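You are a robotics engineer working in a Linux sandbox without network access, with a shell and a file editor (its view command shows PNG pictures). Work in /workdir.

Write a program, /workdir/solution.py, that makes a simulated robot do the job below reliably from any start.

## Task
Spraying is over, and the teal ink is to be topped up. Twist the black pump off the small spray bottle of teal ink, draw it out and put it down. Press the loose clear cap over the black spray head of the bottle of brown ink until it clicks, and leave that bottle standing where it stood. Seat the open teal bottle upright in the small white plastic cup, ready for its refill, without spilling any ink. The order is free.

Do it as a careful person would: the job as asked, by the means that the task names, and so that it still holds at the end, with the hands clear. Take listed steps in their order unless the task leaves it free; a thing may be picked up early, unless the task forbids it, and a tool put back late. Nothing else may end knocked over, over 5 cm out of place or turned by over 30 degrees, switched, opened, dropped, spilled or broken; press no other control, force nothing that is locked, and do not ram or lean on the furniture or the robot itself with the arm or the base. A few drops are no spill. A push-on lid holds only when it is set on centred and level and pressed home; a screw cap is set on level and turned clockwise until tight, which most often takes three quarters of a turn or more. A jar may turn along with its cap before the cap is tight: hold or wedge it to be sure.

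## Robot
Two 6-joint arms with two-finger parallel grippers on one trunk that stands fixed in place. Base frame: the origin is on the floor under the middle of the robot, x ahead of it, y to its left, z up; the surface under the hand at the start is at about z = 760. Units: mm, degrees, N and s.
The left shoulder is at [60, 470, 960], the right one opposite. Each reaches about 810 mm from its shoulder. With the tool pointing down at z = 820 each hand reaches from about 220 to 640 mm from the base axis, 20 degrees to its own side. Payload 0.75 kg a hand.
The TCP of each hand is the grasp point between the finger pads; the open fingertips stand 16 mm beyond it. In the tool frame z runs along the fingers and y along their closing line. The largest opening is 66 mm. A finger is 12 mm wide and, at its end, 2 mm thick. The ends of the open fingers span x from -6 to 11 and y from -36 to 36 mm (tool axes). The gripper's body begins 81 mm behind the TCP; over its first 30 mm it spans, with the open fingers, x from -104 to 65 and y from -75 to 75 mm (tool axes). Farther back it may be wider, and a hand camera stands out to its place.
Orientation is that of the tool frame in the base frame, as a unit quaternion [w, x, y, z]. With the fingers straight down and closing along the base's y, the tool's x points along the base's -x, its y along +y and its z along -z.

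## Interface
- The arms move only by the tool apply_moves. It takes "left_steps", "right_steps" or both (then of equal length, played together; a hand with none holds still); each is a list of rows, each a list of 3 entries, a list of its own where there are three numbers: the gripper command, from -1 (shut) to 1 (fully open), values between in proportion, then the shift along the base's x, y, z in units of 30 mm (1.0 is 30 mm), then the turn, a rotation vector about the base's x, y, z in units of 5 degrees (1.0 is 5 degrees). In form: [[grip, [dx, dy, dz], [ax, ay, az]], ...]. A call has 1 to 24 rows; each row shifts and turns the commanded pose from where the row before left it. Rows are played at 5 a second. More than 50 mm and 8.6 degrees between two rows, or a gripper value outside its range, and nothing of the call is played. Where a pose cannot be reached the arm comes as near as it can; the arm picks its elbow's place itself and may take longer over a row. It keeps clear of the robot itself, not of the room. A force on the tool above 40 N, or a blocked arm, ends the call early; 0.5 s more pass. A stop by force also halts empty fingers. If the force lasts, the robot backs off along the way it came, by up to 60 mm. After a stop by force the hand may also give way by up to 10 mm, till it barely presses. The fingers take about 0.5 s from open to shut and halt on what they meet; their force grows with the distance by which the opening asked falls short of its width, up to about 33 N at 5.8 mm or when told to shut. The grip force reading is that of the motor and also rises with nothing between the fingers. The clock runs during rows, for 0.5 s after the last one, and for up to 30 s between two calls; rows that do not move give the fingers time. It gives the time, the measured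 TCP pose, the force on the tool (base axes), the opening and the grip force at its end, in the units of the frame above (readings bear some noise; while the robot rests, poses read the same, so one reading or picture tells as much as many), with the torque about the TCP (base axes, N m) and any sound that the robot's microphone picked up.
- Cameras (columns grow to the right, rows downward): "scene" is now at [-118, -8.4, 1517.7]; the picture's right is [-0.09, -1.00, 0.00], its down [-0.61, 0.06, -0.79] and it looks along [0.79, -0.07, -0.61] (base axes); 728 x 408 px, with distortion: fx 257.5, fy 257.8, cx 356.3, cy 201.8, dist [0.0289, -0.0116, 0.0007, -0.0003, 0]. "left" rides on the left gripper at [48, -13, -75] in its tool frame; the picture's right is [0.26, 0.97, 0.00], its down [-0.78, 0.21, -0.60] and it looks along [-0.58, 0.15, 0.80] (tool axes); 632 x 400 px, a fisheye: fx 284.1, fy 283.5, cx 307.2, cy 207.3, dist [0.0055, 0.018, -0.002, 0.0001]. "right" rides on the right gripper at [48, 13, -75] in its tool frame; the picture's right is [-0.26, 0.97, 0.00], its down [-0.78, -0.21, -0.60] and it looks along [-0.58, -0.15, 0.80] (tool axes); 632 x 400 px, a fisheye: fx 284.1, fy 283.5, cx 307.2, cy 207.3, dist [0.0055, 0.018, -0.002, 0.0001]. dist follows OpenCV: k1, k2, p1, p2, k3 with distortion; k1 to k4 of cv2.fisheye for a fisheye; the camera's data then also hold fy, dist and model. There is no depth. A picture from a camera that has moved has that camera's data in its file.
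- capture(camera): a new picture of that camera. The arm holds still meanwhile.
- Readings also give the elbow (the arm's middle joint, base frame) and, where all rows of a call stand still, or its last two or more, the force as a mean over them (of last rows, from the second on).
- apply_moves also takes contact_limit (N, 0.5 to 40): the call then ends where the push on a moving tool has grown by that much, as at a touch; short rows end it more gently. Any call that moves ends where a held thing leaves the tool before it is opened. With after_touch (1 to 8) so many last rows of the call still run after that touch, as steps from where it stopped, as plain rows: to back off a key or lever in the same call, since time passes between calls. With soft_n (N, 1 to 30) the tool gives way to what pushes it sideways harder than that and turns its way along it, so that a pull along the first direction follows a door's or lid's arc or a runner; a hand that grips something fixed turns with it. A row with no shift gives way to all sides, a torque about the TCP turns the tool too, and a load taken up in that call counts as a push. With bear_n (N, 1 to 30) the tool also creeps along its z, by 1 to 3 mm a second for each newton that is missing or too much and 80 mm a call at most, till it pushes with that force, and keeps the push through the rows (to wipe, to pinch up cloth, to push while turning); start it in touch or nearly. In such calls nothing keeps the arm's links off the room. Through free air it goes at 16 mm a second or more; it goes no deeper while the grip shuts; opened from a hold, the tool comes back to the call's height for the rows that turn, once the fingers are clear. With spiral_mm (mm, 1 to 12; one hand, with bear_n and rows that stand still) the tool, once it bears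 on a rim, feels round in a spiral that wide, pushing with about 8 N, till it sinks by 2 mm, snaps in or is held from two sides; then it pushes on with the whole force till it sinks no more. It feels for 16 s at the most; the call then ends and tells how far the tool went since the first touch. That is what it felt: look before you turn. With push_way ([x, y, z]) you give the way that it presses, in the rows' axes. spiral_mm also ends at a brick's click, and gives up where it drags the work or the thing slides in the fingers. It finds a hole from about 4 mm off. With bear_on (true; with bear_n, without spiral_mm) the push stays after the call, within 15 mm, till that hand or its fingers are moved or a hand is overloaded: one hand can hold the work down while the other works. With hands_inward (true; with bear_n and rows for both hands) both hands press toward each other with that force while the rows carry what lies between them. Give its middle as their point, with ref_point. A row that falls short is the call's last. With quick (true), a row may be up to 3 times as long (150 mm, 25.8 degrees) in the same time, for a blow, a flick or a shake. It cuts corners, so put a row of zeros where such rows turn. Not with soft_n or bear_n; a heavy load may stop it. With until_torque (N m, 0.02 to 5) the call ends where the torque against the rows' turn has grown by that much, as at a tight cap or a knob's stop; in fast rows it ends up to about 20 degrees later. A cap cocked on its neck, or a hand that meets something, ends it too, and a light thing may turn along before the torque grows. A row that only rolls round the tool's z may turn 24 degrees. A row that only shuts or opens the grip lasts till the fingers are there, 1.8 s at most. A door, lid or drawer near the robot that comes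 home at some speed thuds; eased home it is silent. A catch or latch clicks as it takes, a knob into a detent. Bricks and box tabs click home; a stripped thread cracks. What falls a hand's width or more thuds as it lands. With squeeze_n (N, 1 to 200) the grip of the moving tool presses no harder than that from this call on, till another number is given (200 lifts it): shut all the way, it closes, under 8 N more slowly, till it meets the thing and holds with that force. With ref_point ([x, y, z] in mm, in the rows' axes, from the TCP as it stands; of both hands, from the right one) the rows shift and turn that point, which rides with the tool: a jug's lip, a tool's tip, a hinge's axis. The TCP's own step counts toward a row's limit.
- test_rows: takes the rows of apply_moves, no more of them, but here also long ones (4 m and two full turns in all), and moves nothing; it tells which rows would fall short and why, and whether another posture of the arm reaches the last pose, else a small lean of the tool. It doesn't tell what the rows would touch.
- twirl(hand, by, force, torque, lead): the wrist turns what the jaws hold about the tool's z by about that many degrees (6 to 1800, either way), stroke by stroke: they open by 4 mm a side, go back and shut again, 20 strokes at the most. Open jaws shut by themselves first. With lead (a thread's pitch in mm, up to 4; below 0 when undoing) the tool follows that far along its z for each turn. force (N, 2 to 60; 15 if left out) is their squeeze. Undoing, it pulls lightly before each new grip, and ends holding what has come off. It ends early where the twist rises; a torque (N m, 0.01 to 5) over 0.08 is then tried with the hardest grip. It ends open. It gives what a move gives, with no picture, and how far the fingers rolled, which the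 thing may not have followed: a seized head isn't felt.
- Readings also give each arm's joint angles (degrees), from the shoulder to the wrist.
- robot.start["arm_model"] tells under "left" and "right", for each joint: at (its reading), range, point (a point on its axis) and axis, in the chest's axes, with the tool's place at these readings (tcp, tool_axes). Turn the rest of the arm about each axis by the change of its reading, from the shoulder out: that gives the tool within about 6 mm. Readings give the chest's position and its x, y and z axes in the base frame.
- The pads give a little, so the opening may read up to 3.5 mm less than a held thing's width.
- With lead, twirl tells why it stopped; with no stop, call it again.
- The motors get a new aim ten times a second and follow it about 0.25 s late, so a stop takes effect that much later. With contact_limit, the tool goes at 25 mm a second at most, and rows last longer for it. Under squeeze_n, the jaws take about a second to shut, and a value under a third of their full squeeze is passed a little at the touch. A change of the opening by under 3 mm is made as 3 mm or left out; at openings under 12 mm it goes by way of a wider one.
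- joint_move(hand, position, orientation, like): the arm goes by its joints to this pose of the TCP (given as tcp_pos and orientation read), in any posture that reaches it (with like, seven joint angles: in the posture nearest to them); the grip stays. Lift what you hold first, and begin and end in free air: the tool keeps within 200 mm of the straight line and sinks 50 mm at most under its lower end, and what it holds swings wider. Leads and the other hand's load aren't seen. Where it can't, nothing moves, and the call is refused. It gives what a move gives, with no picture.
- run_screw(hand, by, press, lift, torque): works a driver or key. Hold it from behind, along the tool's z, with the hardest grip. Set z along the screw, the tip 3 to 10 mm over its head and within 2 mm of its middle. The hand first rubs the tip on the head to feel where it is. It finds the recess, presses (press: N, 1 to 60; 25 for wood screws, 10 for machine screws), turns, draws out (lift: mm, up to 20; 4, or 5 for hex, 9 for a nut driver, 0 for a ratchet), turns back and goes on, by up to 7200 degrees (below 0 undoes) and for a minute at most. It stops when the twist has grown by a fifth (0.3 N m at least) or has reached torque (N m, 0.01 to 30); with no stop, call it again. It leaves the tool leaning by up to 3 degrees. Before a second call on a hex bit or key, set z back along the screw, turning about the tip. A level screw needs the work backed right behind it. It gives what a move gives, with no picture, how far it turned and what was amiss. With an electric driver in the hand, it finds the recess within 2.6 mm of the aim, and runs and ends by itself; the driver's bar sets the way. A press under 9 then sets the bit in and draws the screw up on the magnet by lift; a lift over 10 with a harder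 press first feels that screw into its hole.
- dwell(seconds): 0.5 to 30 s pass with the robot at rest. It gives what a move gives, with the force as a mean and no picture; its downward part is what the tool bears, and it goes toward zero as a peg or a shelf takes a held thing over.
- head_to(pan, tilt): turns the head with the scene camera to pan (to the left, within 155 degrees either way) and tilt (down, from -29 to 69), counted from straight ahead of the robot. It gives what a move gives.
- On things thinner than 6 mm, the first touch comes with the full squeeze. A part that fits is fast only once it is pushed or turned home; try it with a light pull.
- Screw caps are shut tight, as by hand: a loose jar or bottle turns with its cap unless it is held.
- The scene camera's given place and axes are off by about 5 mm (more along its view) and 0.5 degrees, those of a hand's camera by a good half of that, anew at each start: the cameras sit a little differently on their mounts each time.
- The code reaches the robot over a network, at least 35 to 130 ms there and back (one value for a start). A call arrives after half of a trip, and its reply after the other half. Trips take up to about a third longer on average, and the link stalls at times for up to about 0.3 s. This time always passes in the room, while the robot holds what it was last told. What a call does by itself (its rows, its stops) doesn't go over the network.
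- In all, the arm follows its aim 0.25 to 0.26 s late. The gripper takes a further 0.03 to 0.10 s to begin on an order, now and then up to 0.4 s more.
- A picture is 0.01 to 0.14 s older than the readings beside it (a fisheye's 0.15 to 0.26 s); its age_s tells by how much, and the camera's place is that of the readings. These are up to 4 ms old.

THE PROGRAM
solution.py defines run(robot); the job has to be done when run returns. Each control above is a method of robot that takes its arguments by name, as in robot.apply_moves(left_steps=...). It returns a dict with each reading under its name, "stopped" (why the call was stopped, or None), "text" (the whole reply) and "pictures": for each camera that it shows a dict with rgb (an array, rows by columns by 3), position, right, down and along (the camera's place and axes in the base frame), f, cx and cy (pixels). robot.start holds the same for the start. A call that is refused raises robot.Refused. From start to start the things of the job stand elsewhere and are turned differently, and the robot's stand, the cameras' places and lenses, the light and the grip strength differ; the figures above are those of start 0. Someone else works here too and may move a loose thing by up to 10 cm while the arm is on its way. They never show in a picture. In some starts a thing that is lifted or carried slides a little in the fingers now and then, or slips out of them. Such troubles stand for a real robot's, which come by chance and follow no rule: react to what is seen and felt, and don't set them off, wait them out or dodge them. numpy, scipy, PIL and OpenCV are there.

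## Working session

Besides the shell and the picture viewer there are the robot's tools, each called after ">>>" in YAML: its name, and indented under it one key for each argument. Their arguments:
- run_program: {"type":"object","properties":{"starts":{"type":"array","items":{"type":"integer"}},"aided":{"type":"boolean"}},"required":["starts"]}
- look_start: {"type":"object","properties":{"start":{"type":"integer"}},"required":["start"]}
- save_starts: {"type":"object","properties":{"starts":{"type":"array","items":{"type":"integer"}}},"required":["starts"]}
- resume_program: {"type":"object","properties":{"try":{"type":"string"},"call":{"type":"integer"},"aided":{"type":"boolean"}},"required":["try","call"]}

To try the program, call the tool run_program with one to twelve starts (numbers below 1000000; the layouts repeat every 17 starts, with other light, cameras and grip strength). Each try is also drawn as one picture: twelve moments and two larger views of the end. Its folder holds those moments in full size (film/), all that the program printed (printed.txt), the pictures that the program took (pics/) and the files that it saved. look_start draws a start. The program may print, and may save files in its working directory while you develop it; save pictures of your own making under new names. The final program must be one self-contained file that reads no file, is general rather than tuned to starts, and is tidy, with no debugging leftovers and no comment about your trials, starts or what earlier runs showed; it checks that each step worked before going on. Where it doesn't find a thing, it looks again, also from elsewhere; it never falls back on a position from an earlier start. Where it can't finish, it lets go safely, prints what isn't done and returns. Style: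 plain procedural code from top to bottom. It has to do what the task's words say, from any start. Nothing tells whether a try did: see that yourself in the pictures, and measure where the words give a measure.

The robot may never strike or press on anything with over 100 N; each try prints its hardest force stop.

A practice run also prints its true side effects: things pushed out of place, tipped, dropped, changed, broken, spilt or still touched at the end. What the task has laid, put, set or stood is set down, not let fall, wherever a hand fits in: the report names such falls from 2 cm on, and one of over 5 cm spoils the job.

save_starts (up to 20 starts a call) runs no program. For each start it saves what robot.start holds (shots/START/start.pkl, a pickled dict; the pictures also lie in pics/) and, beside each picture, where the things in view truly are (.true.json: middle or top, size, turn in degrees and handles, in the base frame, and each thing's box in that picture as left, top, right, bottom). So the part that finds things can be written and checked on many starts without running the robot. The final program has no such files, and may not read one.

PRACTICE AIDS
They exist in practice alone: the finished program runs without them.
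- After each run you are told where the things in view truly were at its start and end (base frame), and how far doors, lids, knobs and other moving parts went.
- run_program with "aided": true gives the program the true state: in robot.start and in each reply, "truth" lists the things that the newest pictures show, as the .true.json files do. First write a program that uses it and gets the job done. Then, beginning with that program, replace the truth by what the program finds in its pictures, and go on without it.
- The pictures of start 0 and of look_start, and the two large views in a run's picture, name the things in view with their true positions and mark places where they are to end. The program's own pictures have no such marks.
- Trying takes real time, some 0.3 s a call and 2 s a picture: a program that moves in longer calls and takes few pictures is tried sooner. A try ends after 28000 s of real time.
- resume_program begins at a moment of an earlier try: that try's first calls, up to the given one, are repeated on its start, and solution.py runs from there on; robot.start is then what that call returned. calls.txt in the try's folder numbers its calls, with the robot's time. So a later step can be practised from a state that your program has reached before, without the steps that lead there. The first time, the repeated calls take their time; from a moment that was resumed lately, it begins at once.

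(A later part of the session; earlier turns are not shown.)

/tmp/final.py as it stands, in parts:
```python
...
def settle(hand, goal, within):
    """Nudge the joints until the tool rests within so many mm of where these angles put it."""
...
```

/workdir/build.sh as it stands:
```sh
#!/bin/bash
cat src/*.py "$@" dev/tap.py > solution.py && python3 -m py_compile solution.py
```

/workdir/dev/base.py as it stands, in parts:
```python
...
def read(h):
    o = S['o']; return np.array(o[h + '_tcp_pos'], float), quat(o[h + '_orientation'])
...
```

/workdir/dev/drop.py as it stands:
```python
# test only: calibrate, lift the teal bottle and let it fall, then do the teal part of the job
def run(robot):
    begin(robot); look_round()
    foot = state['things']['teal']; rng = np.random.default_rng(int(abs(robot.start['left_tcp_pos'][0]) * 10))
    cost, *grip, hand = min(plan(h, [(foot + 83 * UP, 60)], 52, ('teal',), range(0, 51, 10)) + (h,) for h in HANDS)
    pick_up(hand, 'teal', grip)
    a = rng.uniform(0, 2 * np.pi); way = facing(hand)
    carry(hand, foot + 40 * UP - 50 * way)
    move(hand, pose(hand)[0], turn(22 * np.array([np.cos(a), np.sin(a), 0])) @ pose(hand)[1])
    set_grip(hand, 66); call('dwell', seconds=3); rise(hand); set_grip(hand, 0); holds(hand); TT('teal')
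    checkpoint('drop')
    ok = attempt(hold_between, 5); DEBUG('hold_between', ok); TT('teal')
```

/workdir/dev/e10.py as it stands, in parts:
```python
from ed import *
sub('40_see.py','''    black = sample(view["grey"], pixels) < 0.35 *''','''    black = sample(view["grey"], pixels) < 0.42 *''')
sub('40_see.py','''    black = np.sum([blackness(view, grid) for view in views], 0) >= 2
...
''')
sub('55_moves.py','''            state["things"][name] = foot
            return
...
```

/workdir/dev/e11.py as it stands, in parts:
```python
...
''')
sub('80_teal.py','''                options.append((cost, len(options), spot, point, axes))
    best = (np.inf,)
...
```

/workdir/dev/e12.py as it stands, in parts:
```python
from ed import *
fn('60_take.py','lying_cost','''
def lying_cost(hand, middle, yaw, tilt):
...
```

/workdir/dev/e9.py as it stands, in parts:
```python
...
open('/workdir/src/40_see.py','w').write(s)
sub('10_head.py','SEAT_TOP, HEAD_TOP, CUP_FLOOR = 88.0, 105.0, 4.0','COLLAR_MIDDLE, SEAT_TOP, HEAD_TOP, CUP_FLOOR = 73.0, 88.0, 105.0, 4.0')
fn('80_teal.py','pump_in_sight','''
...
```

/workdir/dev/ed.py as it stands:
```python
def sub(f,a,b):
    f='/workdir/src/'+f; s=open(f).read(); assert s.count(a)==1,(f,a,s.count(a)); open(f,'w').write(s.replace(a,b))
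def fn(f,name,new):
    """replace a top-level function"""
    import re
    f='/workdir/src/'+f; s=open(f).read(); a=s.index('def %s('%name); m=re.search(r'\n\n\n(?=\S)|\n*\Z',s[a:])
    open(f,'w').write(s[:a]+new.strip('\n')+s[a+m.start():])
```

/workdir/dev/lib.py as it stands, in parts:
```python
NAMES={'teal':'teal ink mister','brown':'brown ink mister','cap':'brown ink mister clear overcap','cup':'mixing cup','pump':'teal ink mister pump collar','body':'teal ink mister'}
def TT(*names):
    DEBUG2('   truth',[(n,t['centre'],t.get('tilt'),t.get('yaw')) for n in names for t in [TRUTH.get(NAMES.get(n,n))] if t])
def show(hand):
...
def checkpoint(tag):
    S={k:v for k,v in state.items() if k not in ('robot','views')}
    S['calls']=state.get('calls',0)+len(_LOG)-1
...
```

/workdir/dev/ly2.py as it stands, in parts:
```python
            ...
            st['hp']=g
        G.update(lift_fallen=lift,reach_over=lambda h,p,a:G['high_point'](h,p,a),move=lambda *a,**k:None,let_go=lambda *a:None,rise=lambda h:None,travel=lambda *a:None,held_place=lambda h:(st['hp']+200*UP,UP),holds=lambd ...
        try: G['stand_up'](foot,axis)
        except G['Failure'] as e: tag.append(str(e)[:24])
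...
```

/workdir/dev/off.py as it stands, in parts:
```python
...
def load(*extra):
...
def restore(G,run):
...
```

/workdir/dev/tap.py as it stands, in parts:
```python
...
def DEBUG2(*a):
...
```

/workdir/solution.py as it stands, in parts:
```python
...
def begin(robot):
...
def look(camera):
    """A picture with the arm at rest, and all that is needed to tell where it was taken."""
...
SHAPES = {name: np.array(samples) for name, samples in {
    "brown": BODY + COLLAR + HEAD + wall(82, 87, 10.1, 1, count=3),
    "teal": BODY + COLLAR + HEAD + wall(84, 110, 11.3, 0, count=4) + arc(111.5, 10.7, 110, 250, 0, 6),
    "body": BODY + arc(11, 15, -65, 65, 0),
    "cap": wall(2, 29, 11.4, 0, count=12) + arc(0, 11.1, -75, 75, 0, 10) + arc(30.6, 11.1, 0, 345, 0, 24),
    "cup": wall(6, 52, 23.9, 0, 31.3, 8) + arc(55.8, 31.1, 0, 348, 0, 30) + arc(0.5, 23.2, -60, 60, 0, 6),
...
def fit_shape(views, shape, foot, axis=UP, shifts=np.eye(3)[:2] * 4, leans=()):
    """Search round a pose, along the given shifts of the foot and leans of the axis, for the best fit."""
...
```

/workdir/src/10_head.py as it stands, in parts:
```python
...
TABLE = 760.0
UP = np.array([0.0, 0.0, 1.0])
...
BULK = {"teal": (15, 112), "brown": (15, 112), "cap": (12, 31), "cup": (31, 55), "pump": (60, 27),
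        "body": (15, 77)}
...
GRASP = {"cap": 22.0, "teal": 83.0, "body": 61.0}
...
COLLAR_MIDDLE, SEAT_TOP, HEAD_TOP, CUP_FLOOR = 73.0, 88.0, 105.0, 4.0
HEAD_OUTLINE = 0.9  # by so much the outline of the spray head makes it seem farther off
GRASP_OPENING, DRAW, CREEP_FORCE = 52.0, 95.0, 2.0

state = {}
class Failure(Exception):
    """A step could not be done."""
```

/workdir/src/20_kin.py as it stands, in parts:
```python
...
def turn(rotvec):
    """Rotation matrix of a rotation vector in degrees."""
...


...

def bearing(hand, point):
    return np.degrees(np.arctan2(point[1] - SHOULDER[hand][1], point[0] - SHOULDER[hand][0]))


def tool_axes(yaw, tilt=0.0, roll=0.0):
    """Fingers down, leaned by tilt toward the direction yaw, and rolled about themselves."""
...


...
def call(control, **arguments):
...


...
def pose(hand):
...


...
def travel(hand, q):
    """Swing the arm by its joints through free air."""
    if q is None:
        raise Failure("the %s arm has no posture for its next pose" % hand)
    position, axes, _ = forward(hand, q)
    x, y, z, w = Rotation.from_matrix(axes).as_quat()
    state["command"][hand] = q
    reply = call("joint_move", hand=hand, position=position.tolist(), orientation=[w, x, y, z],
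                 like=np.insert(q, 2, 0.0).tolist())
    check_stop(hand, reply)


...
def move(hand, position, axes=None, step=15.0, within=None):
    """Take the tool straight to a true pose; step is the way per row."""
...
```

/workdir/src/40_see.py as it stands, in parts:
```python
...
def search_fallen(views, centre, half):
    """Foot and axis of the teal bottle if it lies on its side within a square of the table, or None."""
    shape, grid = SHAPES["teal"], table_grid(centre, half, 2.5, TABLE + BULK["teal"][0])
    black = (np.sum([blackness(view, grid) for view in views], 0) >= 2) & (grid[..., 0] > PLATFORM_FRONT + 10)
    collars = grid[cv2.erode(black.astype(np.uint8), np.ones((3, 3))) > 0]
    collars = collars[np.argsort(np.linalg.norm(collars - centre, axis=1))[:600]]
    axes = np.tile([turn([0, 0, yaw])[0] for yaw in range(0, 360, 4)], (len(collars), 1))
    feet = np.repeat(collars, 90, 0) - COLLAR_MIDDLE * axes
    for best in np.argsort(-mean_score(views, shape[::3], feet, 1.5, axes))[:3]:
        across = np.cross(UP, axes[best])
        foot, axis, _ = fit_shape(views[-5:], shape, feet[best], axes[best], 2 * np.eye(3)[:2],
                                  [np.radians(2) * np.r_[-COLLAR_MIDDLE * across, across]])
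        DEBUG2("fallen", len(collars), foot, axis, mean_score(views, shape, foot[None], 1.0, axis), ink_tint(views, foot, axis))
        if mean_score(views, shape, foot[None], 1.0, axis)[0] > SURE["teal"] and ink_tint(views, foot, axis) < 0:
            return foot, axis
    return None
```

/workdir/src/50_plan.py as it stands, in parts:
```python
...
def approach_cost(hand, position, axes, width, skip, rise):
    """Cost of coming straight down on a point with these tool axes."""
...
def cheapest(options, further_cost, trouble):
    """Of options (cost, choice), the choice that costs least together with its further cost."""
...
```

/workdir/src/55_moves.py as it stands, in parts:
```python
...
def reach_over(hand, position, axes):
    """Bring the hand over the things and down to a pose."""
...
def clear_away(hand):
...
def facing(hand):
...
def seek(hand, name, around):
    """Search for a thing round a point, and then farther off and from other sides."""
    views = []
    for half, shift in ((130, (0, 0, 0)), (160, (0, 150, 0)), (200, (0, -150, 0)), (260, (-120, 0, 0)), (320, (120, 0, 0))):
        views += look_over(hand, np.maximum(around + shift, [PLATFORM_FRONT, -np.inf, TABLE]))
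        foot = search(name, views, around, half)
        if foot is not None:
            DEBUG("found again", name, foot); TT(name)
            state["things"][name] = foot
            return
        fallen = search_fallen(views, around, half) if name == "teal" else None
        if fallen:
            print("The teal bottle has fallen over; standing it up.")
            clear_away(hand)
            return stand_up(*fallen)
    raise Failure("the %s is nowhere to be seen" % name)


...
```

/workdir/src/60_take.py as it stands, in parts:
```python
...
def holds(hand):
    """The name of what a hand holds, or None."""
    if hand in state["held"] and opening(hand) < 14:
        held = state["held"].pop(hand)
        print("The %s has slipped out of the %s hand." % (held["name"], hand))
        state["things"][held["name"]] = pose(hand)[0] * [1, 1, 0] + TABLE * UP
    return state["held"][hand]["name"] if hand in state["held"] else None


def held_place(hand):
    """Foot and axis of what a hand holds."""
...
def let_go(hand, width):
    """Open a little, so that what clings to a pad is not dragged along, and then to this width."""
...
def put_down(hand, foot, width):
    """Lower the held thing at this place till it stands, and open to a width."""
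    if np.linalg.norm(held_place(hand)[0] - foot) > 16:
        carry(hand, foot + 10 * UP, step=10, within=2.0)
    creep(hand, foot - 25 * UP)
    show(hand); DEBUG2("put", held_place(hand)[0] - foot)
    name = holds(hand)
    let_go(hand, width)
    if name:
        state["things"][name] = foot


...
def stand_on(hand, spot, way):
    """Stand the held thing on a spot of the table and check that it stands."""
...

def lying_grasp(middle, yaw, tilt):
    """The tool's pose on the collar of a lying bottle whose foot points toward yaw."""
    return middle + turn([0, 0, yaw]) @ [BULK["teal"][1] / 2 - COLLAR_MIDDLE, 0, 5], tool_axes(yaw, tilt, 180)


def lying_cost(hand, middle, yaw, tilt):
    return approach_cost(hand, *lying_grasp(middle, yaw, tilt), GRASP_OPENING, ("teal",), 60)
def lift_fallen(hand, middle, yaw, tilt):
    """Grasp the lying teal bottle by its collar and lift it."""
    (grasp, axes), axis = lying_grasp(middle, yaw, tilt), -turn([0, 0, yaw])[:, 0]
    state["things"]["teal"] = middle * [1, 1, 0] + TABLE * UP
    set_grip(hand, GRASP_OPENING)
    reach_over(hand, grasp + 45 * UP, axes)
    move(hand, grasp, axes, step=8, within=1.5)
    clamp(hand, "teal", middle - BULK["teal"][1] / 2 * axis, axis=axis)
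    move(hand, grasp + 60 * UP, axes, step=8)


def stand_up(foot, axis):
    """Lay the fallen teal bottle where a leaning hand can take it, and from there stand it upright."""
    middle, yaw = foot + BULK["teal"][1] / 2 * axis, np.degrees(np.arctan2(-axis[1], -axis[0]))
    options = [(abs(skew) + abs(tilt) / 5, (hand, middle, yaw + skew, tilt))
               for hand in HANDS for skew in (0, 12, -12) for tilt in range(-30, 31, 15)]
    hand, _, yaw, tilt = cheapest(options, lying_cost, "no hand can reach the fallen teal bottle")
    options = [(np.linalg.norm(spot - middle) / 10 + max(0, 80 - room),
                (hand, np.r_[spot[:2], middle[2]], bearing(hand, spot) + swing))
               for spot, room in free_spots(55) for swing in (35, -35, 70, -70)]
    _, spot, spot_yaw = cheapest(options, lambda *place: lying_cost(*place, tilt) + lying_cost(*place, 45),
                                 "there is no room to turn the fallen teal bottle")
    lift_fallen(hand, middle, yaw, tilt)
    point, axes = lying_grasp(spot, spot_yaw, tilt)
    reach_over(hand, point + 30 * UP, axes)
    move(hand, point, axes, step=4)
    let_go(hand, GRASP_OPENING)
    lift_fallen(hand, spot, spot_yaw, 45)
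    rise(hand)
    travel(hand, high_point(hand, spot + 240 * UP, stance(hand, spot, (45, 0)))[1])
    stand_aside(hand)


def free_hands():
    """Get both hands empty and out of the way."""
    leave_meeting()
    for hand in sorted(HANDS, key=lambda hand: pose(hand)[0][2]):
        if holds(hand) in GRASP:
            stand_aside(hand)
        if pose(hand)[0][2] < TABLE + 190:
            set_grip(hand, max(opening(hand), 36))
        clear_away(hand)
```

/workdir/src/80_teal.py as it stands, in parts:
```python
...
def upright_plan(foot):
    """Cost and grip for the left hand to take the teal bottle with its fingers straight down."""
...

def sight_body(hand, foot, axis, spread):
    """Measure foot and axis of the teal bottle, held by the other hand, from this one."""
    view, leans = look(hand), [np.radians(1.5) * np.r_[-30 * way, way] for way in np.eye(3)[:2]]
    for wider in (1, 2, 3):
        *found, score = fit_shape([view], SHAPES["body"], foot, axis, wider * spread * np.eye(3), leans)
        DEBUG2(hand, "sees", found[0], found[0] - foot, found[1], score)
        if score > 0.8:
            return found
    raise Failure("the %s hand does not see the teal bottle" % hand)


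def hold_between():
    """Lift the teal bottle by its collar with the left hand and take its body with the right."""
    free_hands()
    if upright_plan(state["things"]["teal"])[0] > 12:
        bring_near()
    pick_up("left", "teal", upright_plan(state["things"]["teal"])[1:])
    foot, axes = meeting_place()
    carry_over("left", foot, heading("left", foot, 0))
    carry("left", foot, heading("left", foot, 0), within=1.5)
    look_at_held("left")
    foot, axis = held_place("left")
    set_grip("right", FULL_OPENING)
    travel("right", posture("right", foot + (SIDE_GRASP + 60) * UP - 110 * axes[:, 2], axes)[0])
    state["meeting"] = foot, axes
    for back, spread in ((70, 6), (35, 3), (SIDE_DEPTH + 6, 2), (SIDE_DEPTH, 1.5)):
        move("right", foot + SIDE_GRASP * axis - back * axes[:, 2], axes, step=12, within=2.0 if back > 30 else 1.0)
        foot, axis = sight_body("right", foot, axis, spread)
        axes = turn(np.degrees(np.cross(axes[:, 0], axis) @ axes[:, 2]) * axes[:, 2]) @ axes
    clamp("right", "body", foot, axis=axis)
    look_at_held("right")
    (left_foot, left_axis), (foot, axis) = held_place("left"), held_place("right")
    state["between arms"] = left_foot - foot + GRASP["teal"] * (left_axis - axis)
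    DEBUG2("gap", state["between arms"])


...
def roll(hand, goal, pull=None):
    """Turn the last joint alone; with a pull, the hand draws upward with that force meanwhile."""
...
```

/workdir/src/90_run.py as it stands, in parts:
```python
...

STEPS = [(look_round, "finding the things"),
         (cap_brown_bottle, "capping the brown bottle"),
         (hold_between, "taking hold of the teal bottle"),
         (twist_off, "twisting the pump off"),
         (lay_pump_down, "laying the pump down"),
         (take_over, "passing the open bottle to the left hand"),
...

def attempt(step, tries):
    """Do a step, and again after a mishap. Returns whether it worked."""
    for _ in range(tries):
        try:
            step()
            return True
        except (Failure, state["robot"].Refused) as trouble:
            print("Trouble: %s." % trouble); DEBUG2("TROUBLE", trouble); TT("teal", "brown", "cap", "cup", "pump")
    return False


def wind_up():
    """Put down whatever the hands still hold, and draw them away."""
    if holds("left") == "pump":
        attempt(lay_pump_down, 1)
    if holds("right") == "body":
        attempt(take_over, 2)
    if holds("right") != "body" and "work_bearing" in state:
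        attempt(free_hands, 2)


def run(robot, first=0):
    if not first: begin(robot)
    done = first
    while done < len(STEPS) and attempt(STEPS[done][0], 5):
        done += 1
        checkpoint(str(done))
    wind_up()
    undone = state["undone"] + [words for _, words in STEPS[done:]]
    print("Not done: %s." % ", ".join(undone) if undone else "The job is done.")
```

```bash
cd /workdir/dev && cat > e13.py <<'EOF'
from ed import *
sub('20_kin.py','''    state["command"][hand] = q
    reply = call("joint_move", hand=hand, position=position.tolist(), orientation=[w, x, y, z],
                 like=np.insert(q, 2, 0.0).tolist())
''','''    reply = call("joint_move", hand=hand, position=position.tolist(), orientation=[w, x, y, z],
                 like=np.insert(q, 2, 0.0).tolist())
    state["command"][hand] = q
''')
sub('40_see.py','''    collars = collars[np.argsort(np.linalg.norm(collars - centre, axis=1))[:600]]
''','''    if not len(collars):
        return None
    collars = collars[np.argsort(np.linalg.norm(collars - centre, axis=1))[:600]]
''')
sub('40_see.py','"""Foot and axis of the teal bottle if it lies on its side within a square of the table, or None."""','"""If the teal bottle lies on its side within a square of the table: its middle, and the yaw toward its foot."""')
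sub('40_see.py','''            return foot, axis
''','''            return foot + BULK["teal"][1] / 2 * axis, np.degrees(np.arctan2(-axis[1], -axis[0]))
''')
sub('55_moves.py','''            print("The teal bottle has fallen over; standing it up.")
            clear_away(hand)
            return stand_up(*fallen)
''','''            state["fallen"], state["things"][name] = fallen, on_table(fallen[0])
            raise Failure("the teal bottle has fallen over")
''')
sub('20_kin.py','''def bearing(hand, point):''','''def on_table(point):
    return np.r_[point[:2], TABLE]


def bearing(hand, point):''')
sub('60_take.py','pose(hand)[0] * [1, 1, 0] + TABLE * UP','on_table(pose(hand)[0])')
sub('60_take.py','''    show(hand); DEBUG2("put", held_place(hand)[0] - foot)
    name = holds(hand)
''','''    show(hand); DEBUG2("put", held_place(hand)[0] - foot)
    name = holds(hand)
    if name and held_place(hand)[0][2] > foot[2] + 30:
        raise Failure("the %s has met something above its place" % name)
''')
fn('60_take.py','lying_grasp','''
def lying_grasp(middle, yaw, tilt):
    """The tool's pose on the collar of a lying bottle whose foot points toward yaw."""
    ahead = BULK["teal"][1] / 2 - COLLAR_MIDDLE - 2 - 8 * np.sin(np.radians(tilt))
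    return middle + turn([0, 0, yaw]) @ [ahead, 0, 4], tool_axes(yaw, tilt, 180)
''')
sub('60_take.py','''    state["things"]["teal"] = middle * [1, 1, 0] + TABLE * UP
''','''    state["things"]["teal"] = on_table(middle)
''')
fn('60_take.py','stand_up','''
def turning_cost(hand, middle, yaw, tilt):
    """Cost of laying the bottle here with this tilt, taking it with a lean and standing it on its foot."""
    standing = on_table(middle) + GRASP["teal"] * UP, tool_axes(yaw + 180, 90 - RIGHTING_TILT)
    return (lying_cost(hand, middle, yaw, tilt) + lying_cost(hand, middle, yaw, RIGHTING_TILT)
            + approach_cost(hand, *standing, GRASP_OPENING, ("teal",), 60))


def stand_up(middle, yaw):
    """Lay the fallen teal bottle across the arm's way, where a leaning hand can take it and stand it upright."""
    options = [(abs(skew) + abs(tilt) / 5, (hand, middle, yaw + skew, tilt))
               for hand in HANDS for skew in (0, 12, -12) for tilt in range(-30, 31, 15)]
    hand, _, yaw, tilt = cheapest(options, lying_cost, "no hand can reach the fallen teal bottle")
    options = [(np.linalg.norm(spot - middle) / 10 + max(0, 80 - room),
                (hand, np.r_[spot[:2], middle[2]], bearing(hand, spot) + swing, tilt))
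               for spot, room in free_spots(55) for swing in (90, -90, 110, -110)]
    _, spot, spot_yaw, _ = cheapest(options, turning_cost, "there is no room to turn the fallen teal bottle")
    lift_fallen(hand, middle, yaw, tilt)
    point, axes = lying_grasp(spot, spot_yaw, tilt)
    reach_over(hand, point + 30 * UP, axes)
    move(hand, point, axes, step=4)
    let_go(hand, GRASP_OPENING)
    lift_fallen(hand, spot, spot_yaw, RIGHTING_TILT)
    stand_on(hand, on_table(spot), facing(hand))
    clear_away(hand)
''')
sub('10_head.py','GRASP_OPENING, DRAW, CREEP_FORCE = 52.0, 95.0, 2.0','GRASP_OPENING, DRAW, CREEP_FORCE, RIGHTING_TILT = 52.0, 95.0, 2.0, 42.0')
sub('80_teal.py','''    free_hands()
    if upright_plan(''','''    free_hands()
    if "fallen" in state:
        stand_up(*state.pop("fallen"))
    if upright_plan(''')
sub('90_run.py','attempt(STEPS[done][0], 5)','attempt(STEPS[done][0], 7)')
EOF
python3 e13.py; sed -i "s/attempt(hold_between, 5)/attempt(hold_between, 7)/" drop.py
sed -i "s/try: G\['stand_up'\](foot,axis)/try: G['stand_up'](c,np.degrees(np.arctan2(-axis[1],-axis[0])))/; s/G.update(lift_fallen/G.update(facing=lambda h:0,clear_away=lambda h:0,lift_fallen/" ly2.py; python3 ly2.py | sed 's/no hand can reach the fa/--/g'; cd ..; ./build.sh dev/lib.py dev/drop.py
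```

```text
031_start100 19:r0/r42/ok 30:r0/r42/ok 78:r0/r42/ok 118:r0/r42/ok 145:r0/r42/ok 155:r0/r42/ok 188:r0/r42/ok 213:r-15/r42/ok 258:r-15/r42/ok 299:r-15/r42/ok 320:r0/r42/ok 351:r0/r42/ok 2
031_start102 14:r0/r42/ok 40:r0/r42/ok 77:r0/r42/ok 116:r0/r42/ok 122:r0/r42/ok 157:r0/r42/ok 190:r0/r42/ok 233:r0/r42/ok 252:r0/r42/ok 287:r-15/r42/ok 305:r0/r42/ok 333:r-15/r42/ok 2
032_start207 13:r-15/r42/ok 42:-- 88:r15/r42/ok 104:r15/r42/ok 132:r15/r42/ok 177:r0/r42/ok 207:r15/r42/ok 235:-- 244:-- 294:r-15/r42/ok 324:r-15/r42/ok 346:r-15/r42/ok 5
032_start209 1:l0/l42/ok 30:l0/l42/ok 82:l0/l42/ok 91:l0/l42/ok 130:l30/l42/ok 166:l0/l42/ok 206:l15/the left hand cannot get 218:l-15/l42/ok 264:l0/l42/ok 282:l0/l42/ok 328:l0/l42/ok 347:l0/l42/ok 4
031_start108 12:-- 54:l-15/l42/ok 60:l-15/l42/ok 109:l30/l42/ok 148:l30/l42/ok 151:l15/l42/ok 194:l30/l42/ok 219:-- 266:-- 299:l-15/l42/ok 326:-- 358:-- 9
```

>>> run_program:
  starts: [204,205,209,213]
  aided: true

```text
start 204: the program ran to its end; ended at 461 s after 431 calls; force stops 0; side effects: teal mister is still touched; teal mister/cap is still touched; picture: runs/034_start204/film.png
truly, at the start (base frame, mm): teal ink mister middle [420.0, -150.0, 797.0], turned -90.0 degrees; brown ink mister pump collar middle [420.0, 0.0, 806.0], turned -90.0 degrees; mixing cup top [433.0, 231.0, 764.0], turned 154.0 degrees; teal ink mister spray head middle [420.0, -150.0, 859.0], slid to -0.0 (shut 0.0, open 5.0); teal ink mister clear overcap middle [420.0, -150.0, 856.0], turned -90.0 degrees; teal ink mister pump collar middle [420.0, -150.0, 806.0], turned -90.0 degrees; brown ink mister spray head middle [420.0, 0.0, 859.0], slid to -0.0 (shut 0.0, open 5.0); brown ink mister clear overcap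 middle [330.0, 100.0, 775.0], turned -90.0 degrees; brown ink mister middle [420.0, 0.0, 797.0], turned -90.0 degrees; mixing cup middle [433.0, 231.0, 788.0], turned 154.0 degrees; felt wax dauber middle [550.0, -380.0, 793.0], turned -90.0 degrees
truly, at the end (base frame, mm): teal ink mister middle [305.0, 140.0, 980.0], turned 8.0 degrees; brown ink mister pump collar middle [420.0, 0.0, 806.0], turned -90.0 degrees; mixing cup top [433.0, 231.0, 764.0], turned 154.0 degrees; teal ink mister pump collar middle [304.0, 140.0, 989.0], turned 8.0 degrees; teal ink mister clear overcap middle [304.0, 140.0, 1039.0], turned 8.0 degrees; teal ink mister spray head middle [303.0, 140.0, 1042.0], slid to -0.0 (shut 0.0, open 5.0); brown ink mister clear overcap middle [330.0, 100.0, 775.0], turned -90.0 degrees; brown ink mister spray head middle [420.0, 0.0, 859.0], slid to -0.0 (shut 0.0, open 5.0); mixing cup middle [433.0, 231.0, 788.0], turned 154.0 degrees; brown ink mister middle [420.0, 0.0, 797.0], turned -90.0 degrees; filigree diamond ornament middle [651.0, 153.0, 763.0], turned -90.0 degrees; keyhole ornament middle [668.0, 185.0, 763.0], turned -90.0 degrees; paint-stained paper sheet middle [684.0, 180.0, 762.0], its own corners [[532.0, 280.0, 761.0], [540.0, 70.0, 761.0], [828.0, 86.0, 778.0], [829.0, 291.0, 765.0]], 100% lying open; paper violet middle [558.0, 442.0, 789.0], turned -90.0 degrees; acanthus leaf ornament middle [682.0, 222.0, 764.0], turned -90.0 degrees; scroll ornament middle [700.0, 142.0, 763.0], turned -90.0 degrees
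truly, parts that move: teal ink mister spray head slides from 0 (shut) to 5 (open) mm: -0 at the start, -0 to -0 on the way, -0 at the end; brown ink mister spray head slides from 0 (shut) to 5 (open) mm: -0 at the start, -0 to -0 on the way, -0 at the end
The teal has slipped out of the right hand.
Trouble: the teal bottle has fallen over.
The teal has slid in the fingers; taking it afresh.
[461 #432] hold_between True
cpu 41.144652575

start 205: the program ran to its end; ended at 357 s after 314 calls; force stops 0; side effects: teal mister is still touched; teal mister/cap is still touched; picture: runs/034_start205/film.png
truly, at the start (base frame, mm): teal ink mister middle [470.0, -100.0, 797.0], turned -90.0 degrees; brown ink mister pump collar middle [470.0, 50.0, 806.0], turned -90.0 degrees; mixing cup top [487.0, 138.0, 764.0], turned 95.0 degrees; teal ink mister spray head middle [470.0, -100.0, 859.0], slid to -0.0 (shut 0.0, open 5.0); teal ink mister clear overcap middle [470.0, -100.0, 856.0], turned -90.0 degrees; teal ink mister pump collar middle [470.0, -100.0, 806.0], turned -90.0 degrees; brown ink mister spray head middle [470.0, 50.0, 859.0], slid to -0.0 (shut 0.0, open 5.0); brown ink mister clear overcap middle [380.0, 150.0, 775.0], turned -90.0 degrees; mixing cup middle [487.0, 138.0, 788.0], turned 95.0 degrees; brown ink mister middle [470.0, 50.0, 797.0], turned -90.0 degrees; felt wax dauber middle [600.0, -330.0, 793.0], turned -90.0 degrees; filigree diamond ornament middle [701.0, 203.0, 763.0], turned -90.0 degrees; paper violet middle [608.0, 492.0, 789.0], turned -90.0 degrees; keyhole ornament middle [718.0, 235.0, 763.0], turned -90.0 degrees
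truly, at the end (base frame, mm): teal ink mister middle [294.0, 139.0, 977.0], turned -125.0 degrees; brown ink mister pump collar middle [470.0, 50.0, 806.0], turned -90.0 degrees; mixing cup top [487.0, 138.0, 764.0], turned 95.0 degrees; teal ink mister pump collar middle [294.0, 139.0, 986.0], turned -125.0 degrees; teal ink mister clear overcap middle [294.0, 139.0, 1036.0], turned -125.0 degrees; teal ink mister spray head middle [294.0, 139.0, 1038.0], slid to -0.0 (shut 0.0, open 5.0); brown ink mister clear overcap middle [380.0, 150.0, 775.0], turned -90.0 degrees; brown ink mister spray head middle [470.0, 50.0, 859.0], slid to -0.0 (shut 0.0, open 5.0); brown ink mister middle [470.0, 50.0, 797.0], turned -90.0 degrees; mixing cup middle [487.0, 138.0, 788.0], turned 95.0 degrees
truly, parts that move: teal ink mister spray head slides from 0 (shut) to 5 (open) mm: -0 at the start, -0 to -0 on the way, -0 at the end; brown ink mister spray head slides from 0 (shut) to 5 (open) mm: -0 at the start, -0 to -0 on the way, -0 at the end; heat tool switch slides from 0 (shut) to 8 (open) mm: 0 at the start, 0 to 0 on the way, 0 at the end
The teal has slipped out of the right hand.
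Trouble: the teal bottle has fallen over.
[174 #141]   TEXT apply_moves ['stopped in row 12 (right hand): the held thing left the tool; the commanded pose is now the measured one']
Trouble: the right hand was stopped: stopped in row 12 (right hand): the held thing left the tool; the commanded pose is now the measured one.
The teal has slipped out of the right hand.
[217 #176] found again teal [ 464.55 -128.37  760.  ]
Trouble: the teal was not where it had been seen.
[357 #315] hold_between True
cpu 44.508080692

start 209: the program ran to its end; ended at 302 s after 256 calls; force stops 0; side effects: teal mister is still touched; teal mister/cap is still touched; picture: runs/034_start209/film.png
truly, at the start (base frame, mm): teal ink mister middle [474.0, 262.0, 797.0], turned -45.0 degrees; brown ink mister pump collar middle [368.0, 368.0, 806.0], turned -45.0 degrees; mixing cup top [330.0, 431.0, 764.0], turned 85.0 degrees; brown ink mister spray head middle [368.0, 368.0, 859.0], slid to -0.0 (shut 0.0, open 5.0); brown ink mister middle [368.0, 368.0, 797.0], turned -45.0 degrees; mixing cup middle [330.0, 431.0, 788.0], turned 85.0 degrees; brown ink mister clear overcap middle [233.0, 375.0, 775.0], turned -45.0 degrees; teal ink mister clear overcap middle [474.0, 262.0, 856.0], turned -45.0 degrees; teal ink mister pump collar middle [474.0, 262.0, 806.0], turned -45.0 degrees; filigree diamond ornament middle [423.0, 639.0, 763.0], turned -45.0 degrees; keyhole ornament middle [412.0, 674.0, 763.0], turned -45.0 degrees; scroll ornament middle [465.0, 666.0, 763.0], turned -45.0 degrees; paint-stained paper sheet middle [427.0, 682.0, 762.0], its own corners [[249.0, 645.0, 761.0], [403.0, 502.0, 761.0], [595.0, 717.0, 778.0], [451.0, 862.0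, 765.0]], 100% lying open; acanthus leaf ornament middle [395.0, 710.0, 764.0], turned -45.0 degrees; silicone craft mat middle [519.0, 647.0, 760.0], turned -45.0 degrees
truly, at the end (base frame, mm): teal ink mister middle [299.0, 145.0, 980.0], turned 19.0 degrees; brown ink mister pump collar middle [366.0, 371.0, 806.0], turned -46.0 degrees; mixing cup top [330.0, 431.0, 764.0], turned 85.0 degrees; teal ink mister pump collar middle [299.0, 145.0, 990.0], turned 19.0 degrees; teal ink mister clear overcap middle [300.0, 144.0, 1040.0], turned 19.0 degrees; teal ink mister spray head middle [300.0, 144.0, 1042.0], slid to -0.0 (shut 0.0, open 5.0); brown ink mister spray head middle [366.0, 371.0, 859.0], slid to -0.0 (shut 0.0, open 5.0); brown ink mister middle [366.0, 371.0, 797.0], turned -46.0 degrees; brown ink mister clear overcap middle [233.0, 375.0, 775.0], turned -45.0 degrees; mixing cup middle [330.0, 431.0, 788.0], turned 85.0 degrees
truly, parts that move: brown ink mister spray head slides from 0 (shut) to 5 (open) mm: -0 at the start, -0 to -0 on the way, -0 at the end; teal ink mister spray head slides from 0 (shut) to 5 (open) mm: -0 at the start, -0 to -0 on the way, -0 at the end; heat tool switch slides from 0 (shut) to 8 (open) mm: 0 at the start, 0 to 0 on the way, 0 at the end
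The teal has slipped out of the left hand.
Trouble: the teal bottle has fallen over.
[302 #257] hold_between True
cpu 25.508356348

start 213: the program ran to its end; ended at 932 s after 802 calls; force stops 0; side effects: teal mister is still touched; teal mister/cap is still touched; picture: runs/034_start213/film.png
truly, at the start (base frame, mm): teal ink mister middle [470.0, -150.0, 797.0], turned -90.0 degrees; brown ink mister pump collar middle [470.0, 0.0, 806.0], turned -90.0 degrees; mixing cup top [449.0, 177.0, 764.0], turned -34.0 degrees; teal ink mister spray head middle [470.0, -150.0, 859.0], slid to -0.0 (shut 0.0, open 5.0); teal ink mister clear overcap middle [470.0, -150.0, 856.0], turned -90.0 degrees; teal ink mister pump collar middle [470.0, -150.0, 806.0], turned -90.0 degrees; brown ink mister spray head middle [470.0, 0.0, 859.0], slid to -0.0 (shut 0.0, open 5.0); brown ink mister clear overcap middle [380.0, 100.0, 775.0], turned -90.0 degrees; mixing cup middle [449.0, 177.0, 788.0], turned -34.0 degrees; brown ink mister middle [470.0, 0.0, 797.0], turned -90.0 degrees
truly, at the end (base frame, mm): teal ink mister middle [306.0, 141.0, 979.0], turned -90.0 degrees; brown ink mister pump collar middle [470.0, 0.0, 806.0], turned -90.0 degrees; mixing cup top [449.0, 177.0, 764.0], turned -34.0 degrees; teal ink mister pump collar middle [306.0, 141.0, 989.0], turned -90.0 degrees; teal ink mister clear overcap middle [307.0, 142.0, 1038.0], turned -90.0 degrees; teal ink mister spray head middle [307.0, 142.0, 1041.0], slid to -0.0 (shut 0.0, open 5.0); mixing cup middle [449.0, 177.0, 788.0], turned -34.0 degrees; brown ink mister spray head middle [470.0, 0.0, 859.0], slid to -0.0 (shut 0.0, open 5.0); filigree diamond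 ornament middle [701.0, 153.0, 763.0], turned -90.0 degrees
truly, parts that move: teal ink mister spray head slides from 0 (shut) to 5 (open) mm: -0 at the start, -0 to -0 on the way, -0 at the end; brown ink mister spray head slides from 0 (shut) to 5 (open) mm: -0 at the start, -0 to -0 on the way, -0 at the end
The teal has slipped out of the right hand.
Trouble: the teal bottle has fallen over.
Trouble: the right hand does not see the teal bottle.
Trouble: the right hand does not see the teal bottle.
Trouble: the right hand does not see the teal bottle.
Trouble: the right hand does not see the teal bottle.
Trouble: the teal bottle has fallen over.
[932 #803] hold_between True
cpu 51.315272433
```

```bash
cd /workdir && grep -h "sees\|TROUBLE\|truth\|locate\|held\|put " runs/034_start213/fine.txt | sed -n '/TROUBLE/,$p' | sed "s/array//g; s/, ('brown'.*//; s/  */ /g; s/tool .*//; s/\(\.[0-9][0-9]\)[0-9]*/\1/g" | awk '/truth/{printf " |%s", substr($0,index($0,"teal")+6); next}{printf "\n%s",substr($0,1,120)}' | sed -n '2,24p;62,90p' | cut -c1-175
```

```text
[162 #127] TROUBLE the teal bottle has fallen over | [453.0, -161.0, 775.0], 91, -100.0)
[224 #167] held teal slid -1.5 across 2.1 turned 0.5 1.8 2 [ 370.38 -139.01 829.58] 26.0  | [378.0, -140.0, 868.0], 1, 154.0)]
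[248 #195] put [ 0.58 1.06 -1.51]
[256 #202] locate teal [ 369.91 -135.80 760. ] [-0.77 2.66 0. ] 1.07 | [379.0, -138.0, 797.0], 0, 154.0)]
[272 #211] locate teal [ 370.82 -137.27 760. ] [ 0.91 -1.46 0. ] 1.06 | [379.0, -138.0, 797.0], 0, 154.0)]
[277 #215] locate teal [ 371.09 -137.29 760. ] [ 0.26 -0.01 0. ] 1.12 | [379.0, -138.0, 797.0], 0, 154.0)]
[283 #220] held teal slid -1.7 across 1.5 turned 0.9 1.56 2 [ 370.47 -136.19 768.75] 25.7  | [378.0, -139.0, 807.0], 1, 154.0)]
[286 #224] held teal slid 0.0 across 0.0 turned 0.0 1.58 2 [ 370.78 -136.92 783.49] 25.7  | [378.0, -138.0, 822.0], 1, 154.0)]
[293 #228] held teal slid 0.0 across 0.0 turned 0.0 1.55 2 [327.05 27.46 781.97] 25.7  | [335.0, 26.0, 820.0], 1, 169.0)]
[322 #262] put [ 1.26 2.69 -1.65]
[329 #269] locate teal [330.44 31.77 760. ] [1.75 2.24 0. ] 0.97 | [338.0, 30.0, 797.0], 0, 169.0)]
[340 #278] locate teal [330.33 29.77 760. ] [-0.10 -1.99 0. ] 0.91 | [338.0, 30.0, 797.0], 0, 169.0)]
[344 #282] locate teal [330.66 29.84 760. ] [0.33 0.07 0. ] 1.15 | [338.0, 30.0, 797.0], 0, 169.0)]
[351 #287] held teal slid -1.8 across 0.5 turned 0.0 1.76 2 [329.82 29.44 769.75] 26.0  | [337.0, 31.0, 809.0], 0, 169.0)]
[357 #291] held teal slid 0.0 across 0.0 turned 0.0 1.85 2 [330.30 30.15 938.51] 26.0  | [338.0, 32.0, 977.0], 0, 169.0)]
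[362 #295] held teal slid 0.0 across 0.0 turned 0.0 1.68 2 [299.99 139.20 940.72] 26.0  | [308.0, 141.0, 979.0], 0, 173.0)]
[366 #299] held teal slid 0.0 across 0.0 turned 0.0 1.66 2 [301.21 141.14 940.18] 26.0  | [309.0, 143.0, 978.0], 0, 174.0)]
[375 #305] right sees [301.98 147.67 941.49] [0.76 6.53 1.30] [-3.67e-04 -2.61e-02 9.99e-01] 0.49
[375 #305] right sees [269.30 156.60 951.99] [-31.91 15.46 11.81] [-1.22e-02 8.33e-04 9.99e-01] 0.73
[375 #305] right sees [301.16 158.43 926.26] [ -0.05 17.29 -13.91] [-1.08e-02 -1.31e-04 9.99e-01] 0.73
[375 #305] TROUBLE the right hand does not see the teal bottle | [309.0, 143.0, 979.0], 0, 173.0)
[390 #316] held teal slid 0.0 across 0.0 turned 0.0 1.66 2 [348.81 217.19 895.39 ] 26.0  | [357.0, 219.0, 933.0], 0, -174.0)]
[418 #346] put [ 1.14 -0.83 -0.73]
[707 #615] right sees [265.03 170.83 953.60] [ 1.72 -2.00 6.95] [-4.47e-02 -8.50e-04 9.98e-01] 0.20
[707 #615] right sees [255.88 170.61 968.54] [-7.42 -2.22 21.90] [-0.04 -0.01 0.99] 0.43
[707 #615] TROUBLE the right hand does not see the teal bottle | [297.0, 162.0, 986.0], 36, 172.0)
[724 #626] held teal slid -4.3 across 5.7 turned 3.6 0.6 4 [355.53 215.69 891.63] 26.0  | [341.0, 235.0, 942.0], 36, -175.0)]
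[756 #659] put [ 1.02 -0.81 -9.36]
[763 #666] locate teal [352.27 212.42 760. ] [ 2.58 -6.10 0. ] 0.1 | [359.0, 215.0, 774.0], 91, -133.0)]
[786 #688] TROUBLE the teal bottle has fallen over | [359.0, 215.0, 774.0], 91, -133.0)
[845 #724] held teal slid -1.4 across 1.0 turned 0.9 1.58 2 [371.66 301.06 831.91] 26.0  | [380.0, 302.0, 869.0], 2, -65.0)]
[857 #736] put [ 0.24 -1.28 0.31]
[864 #743] locate teal [370.88 298.67 760. ] [ 0.20 -3.85 0. ] 0.98 | [379.0, 300.0, 797.0], 0, -64.0)]
[874 #752] locate teal [371.83 299.15 760. ] [0.95 0.47 0. ] 0.9 | [379.0, 300.0, 797.0], 0, -64.0)]
[879 #756] locate teal [371.63 299.40 760. ] [-0.20 0.24 0. ] 1.18 | [379.0, 300.0, 797.0], 0, -64.0)]
[885 #761] held teal slid -0.4 across 0.2 turned 0.2 1.64 2 [372.66 300.85 770.74 ] 25.7  | [380.0, 301.0, 808.0], 1, -64.0)]
[892 #765] held teal slid 0.0 across 0.0 turned 0.0 1.72 2 [371.95 300.03 939.28] 25.7  | [380.0, 301.0, 977.0], 1, -65.0)]
[899 #769] held teal slid 0.0 across 0.0 turned 0.0 1.6 2 [300.38 141.02 939.08 ] 25.7  | [307.0, 142.0, 977.0], 1, -90.0)]
[902 #773] held teal slid 0.0 across 0.0 turned 0.0 1.61 2 [299.86 140.81 939.56] 25.7  | [307.0, 142.0, 978.0], 1, -89.0)]
[910 #779] right sees [299.23 144.94 940.82] [-0.62 4.12 1.26] [ 0.01 -0.00 0.99] 1.33
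[914 #783] right sees [299.60 144.48 940.99] [ 0.37 -0.45 0.17 ] [0.00 0.00 0.99] 1.38
[923 #793] right sees [299.28 143.72 940.42] [-0.32 -0.75 -0.57] [0.00 0.03 0.99] 1.38
[928 #800] right sees [298.50 143.95 940.99] [-0.77 0.23 0.57] [0.01 0.01 0.99] 1.50
[932 #803] held body slid 0.6 across 0.6 turned 0.9 1.13 2 [299.21 143.36 941.61] 27.6  |#803] truth [('body', [306.0, 141.0, 979.0], 1, -90.0)] | [306.0, 141.0, 979.0], 1, -9
```

```bash
cd /workdir/dev && cat > sb.py <<'EOF'
from off import *
import cv2
G=load(); ims=[]
for spec in sys.argv[1:]:
    r,ii=spec.split(':'); L,views,truth=restore(G,'/workdir/runs/'+r)
    for i in ii.split(','):
        v=min(views,key=lambda v:abs(v['i']-int(i))); im=np.asarray(v['picture']['rgb'])[...,::-1].copy()
        ims.append(cv2.resize(im[90:310,190:430],None,fx=2,fy=2,interpolation=cv2.INTER_CUBIC))
cv2.imwrite('/workdir/pics/o.png',np.hstack(ims))
EOF
python3 sb.py 034_start213:304,778; grep -h "sees\|TROUBLE" ../runs/034_start213/fine.txt | sed "s/  */ /g; s/\(\.[0-9][0-9]\)[0-9]*/\1/g" | cut -c1-130 | sed -n '6,22p'
```

```text
[471 #391] right sees [300.54 141.18 943.85] [0.17 2.30 2.99] [0.01 0.04 0.99] 0.54
[471 #391] right sees [300.87 140.71 944.19] [0.50 1.83 3.33] [0.02 0.01 0.99] 0.59
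[471 #391] right sees [265.33 168.76 946.97] [-35.03 29.88 6.11] [-0.03 0.04 0.99] 0.76
[471 #391] TROUBLE the right hand does not see the teal bottle
[567 #477] right sees [299.34 141.34 944.05] [0.07 1.50 3.03] [0.02 0.03 0.99] 0.67
[567 #477] right sees [299.03 142.42 944.29] [-0.22 2.58 3.28] [ 0.03 -0.00 0.99] 0.58
[567 #477] right sees [297.99 160.53 926.28] [ -1.27 20.70 -14.72] [0.00 0.02 0.99] 0.64
[567 #477] TROUBLE the right hand does not see the teal bottle
[700 #608] right sees [300.69 144.69 931.81] [ 0.71 5.52 -8.43] [-2.42e-05 1.88e-02 9.99e-01] 0.70
[700 #608] right sees [322.95 154.10 939.60] [22.97 14.93 -0.64] [ 0.02 -0.02 0.99] 0.41
[700 #608] right sees [263.30 172.84 946.64] [-36.66 33.67 6.39] [-0.02 0.00 0.99] 0.84
[707 #615] right sees [262.51 174.95 950.83] [-0.79 2.10 4.18] [-0.02 0.00 0.99] 0.13
[707 #615] right sees [265.03 170.83 953.60] [ 1.72 -2.00 6.95] [-4.47e-02 -8.50e-04 9.98e-01] 0.20
[707 #615] right sees [255.88 170.61 968.54] [-7.42 -2.22 21.90] [-0.04 -0.01 0.99] 0.43
[707 #615] TROUBLE the right hand does not see the teal bottle
[786 #688] TROUBLE the teal bottle has fallen over
[910 #779] right sees [299.23 144.94 940.82] [-0.62 4.12 1.26] [ 0.01 -0.00 0.99] 1.33
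```

View /workdir/pics/o.png

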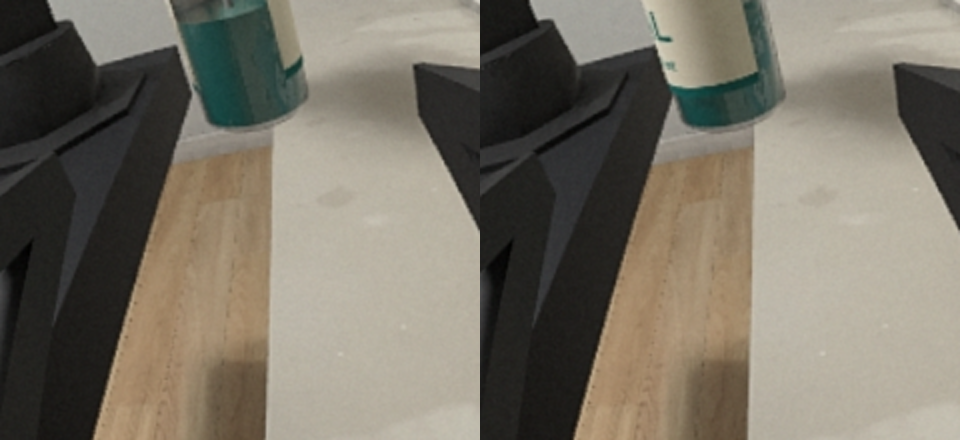

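```bash
cd /workdir && python3 - <<'EOF'
import re,glob,numpy as np
for r in sorted(glob.glob('runs/03[0-4]*')+glob.glob('runs/026*')):
    try: T=open(r+'/fine.txt').read()
    except Exception: continue
    m=re.findall(r'right sees \[[^\]]*\] \[([^\]]*)\] \[[^\]]*\] (\S+)',T)[:5]
    if not m: continue
    y=re.findall(r"\('teal', \[[^\]]*\], \d+, (\S+)\)\]\n[^\n]*\n?(?:[^\n]*moved[^\n]*\n|[^\n]*settle[^\n]*\n)*[^\n]*right sees",T)
    b=[float(x) for x in re.findall(r'held body slid \S+ across \S+ turned \S+ (\S+)',T)]
    print(r[5:].replace('_start',':'),y[:1],' '.join('%.0f/%.2f'%(np.linalg.norm(np.array(a.split(),float)),float(s)) for a,s in m),'| body min %.2f'%min(b or [0]))
EOF
```

```text
026:11 ['-70.0'] 3/1.68 1/1.67 1/1.71 1/1.73 | body min 0.98
026:2 ['-60.0'] 3/1.61 1/1.65 1/1.86 0/1.89 | body min 1.04
026:39 ['-72.0'] 4/1.58 7/1.61 3/1.66 1/1.60 | body min 1.07
026:4 ['-71.0'] 5/1.52 1/1.61 1/1.51 1/1.66 | body min 1.01
026:8 ['-60.0'] 6/1.47 1/1.70 1/1.80 0/1.84 | body min 1.12
026:9 ['-64.0'] 9/1.61 1/1.67 1/1.75 0/1.68 | body min 1.01
030:100 ['-67.0'] 5/1.65 1/1.71 1/1.72 1/1.67 | body min 0.94
030:103 ['-68.0'] 3/1.61 1/1.68 2/1.71 1/1.82 | body min 1.10
030:107 ['-72.0'] 11/1.58 4/1.63 2/1.62 1/1.69 | body min 1.11
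030:108 ['-99.0'] 17/1.09 2/1.36 1/1.46 0/1.54 | body min 0.98
030:109 ['-61.0'] 6/1.52 1/1.68 1/1.83 1/1.87 | body min 0.98
030:110 ['-63.0'] 7/1.50 2/1.70 1/1.92 1/1.91 | body min 1.05
031:100 ['-67.0'] 3/1.65 0/1.72 1/1.66 0/1.71 | body min 1.00
031:101 ['-70.0'] 5/1.66 1/1.69 1/1.70 1/1.81 | body min 1.10
031:102 ['-62.0'] 5/1.62 1/1.75 1/1.83 1/1.91 | body min 0.92
031:104 ['-62.0'] 3/1.67 2/1.81 1/1.92 1/2.01 | body min 0.93
031:106 ['-71.0'] 5/1.55 0/1.60 2/1.66 1/1.74 | body min 1.05
031:108 ['-96.0'] 12/1.13 5/1.35 3/1.21 0/1.20 | body min 0.97
032:207 ['-71.0'] 5/1.51 2/1.51 0/1.56 1/1.57 | body min 1.09
032:209 ['-72.0'] 4/1.49 1/1.50 1/1.56 0/1.67 | body min 1.00
032:213 ['-66.0'] 6/1.69 1/1.69 0/1.68 1/1.81 | body min 1.01
032:216 ['-60.0'] 3/1.62 1/1.73 2/1.86 1/1.86 | body min 1.16
032:217 ['-64.0'] 3/1.42 1/1.65 1/1.76 0/1.86 | body min 0.92
032:218 ['-69.0'] 6/1.61 0/1.59 2/1.69 1/1.71 | body min 1.05
033:205 ['-30.0'] 3/1.78 1/1.82 1/1.99 1/2.10 | body min 1.64
034:204 ['8.0'] 5/1.81 1/2.08 1/2.05 0/2.10 | body min 1.61
034:205 ['-125.0'] 5/0.95 2/0.94 1/1.01 1/1.08 | body min 0.69
034:209 ['19.0'] 5/1.64 1/1.93 1/2.09 0/2.09 | body min 1.55
034:213 ['174.0'] 7/0.50 37/0.73 22/0.73 4/0.55 4/0.60 | body min 1.13
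```

```bash
cd /workdir/dev && cat > e14.py <<'EOF'
from ed import *
fn('80_teal.py','sight_body','''
def sight_body(foot, axis, spread):
    """Measure foot and axis of the teal bottle from the right hand; the left turns it if its label faces away."""
    leans = [np.radians(1.5) * np.r_[-30 * way, way] for way in np.eye(3)[:2]]
    for angle in (None, 120, -120):
        if angle:
            roll("left", angle)
        view = look("right")
        for wider in (1, 2):
            *found, score = fit_shape([view], SHAPES["body"], foot, axis, wider * spread * np.eye(3), leans)
            DEBUG2("right sees", found[0], found[0] - foot, found[1], score)
            if score > 0.9 and np.linalg.norm(found[0] - foot) < 28:
                return found
    raise Failure("the right hand does not see the teal bottle")
''')
sub('80_teal.py','sight_body("right", foot, axis, spread)','sight_body(foot, axis, spread)')
s=open('/workdir/src/90_run.py').read()
a=s.index('STEPS = [')
s=s[:a]+'''def attempt(step, tries):
    """Do a step, and again after a mishap. Returns whether it worked."""
    for _ in range(tries):
        try:
            step()
            return True
        except (Failure, state["robot"].Refused) as trouble:
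            print("Trouble: %s." % str(trouble).rstrip(".")); DEBUG2("TROUBLE", trouble); TT("teal", "brown", "cap", "cup", "pump")
    return False


def do_in_turn(*steps):
    """Do steps that build on each other; from the first that fails on, note them as not done."""
    for count, (step, _) in enumerate(steps):
        if not attempt(step, 7):
            state["undone"] += [words for _, words in steps[count:]]
            return
        checkpoint(step.__name__)


def wind_up():
    """Put down whatever the hands still hold, and draw them away."""
    if holds("left") == "pump":
        attempt(lay_pump_down, 1)
    if holds("right") == "body":
        attempt(take_over, 2)
    if holds("right") != "body" and "work_bearing" in state:
        attempt(free_hands, 2)


def run(robot):
    begin(robot)
    if attempt(look_round, 3):
        do_in_turn((cap_brown_bottle, "capping the brown bottle"))
        do_in_turn((hold_between, "taking hold of the teal bottle"),
                   (twist_off, "twisting the pump off"),
                   (lay_pump_down, "laying the pump down"),
                   (take_over, "passing the open bottle to the left hand"),
                   (seat_in_cup, "seating the teal bottle in the cup"))
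    else:
        state["undone"].append("any of the job, since its things were not found")
    wind_up()
    print("Not done: %s." % ", ".join(state["undone"]) if state["undone"] else "The job is done.")
'''
open('/workdir/src/90_run.py','w').write(s)
EOF
python3 e14.py; cd ..; ./build.sh dev/lib.py; cp solution.py dev/sol_035.py
```

```text
(no output)
```

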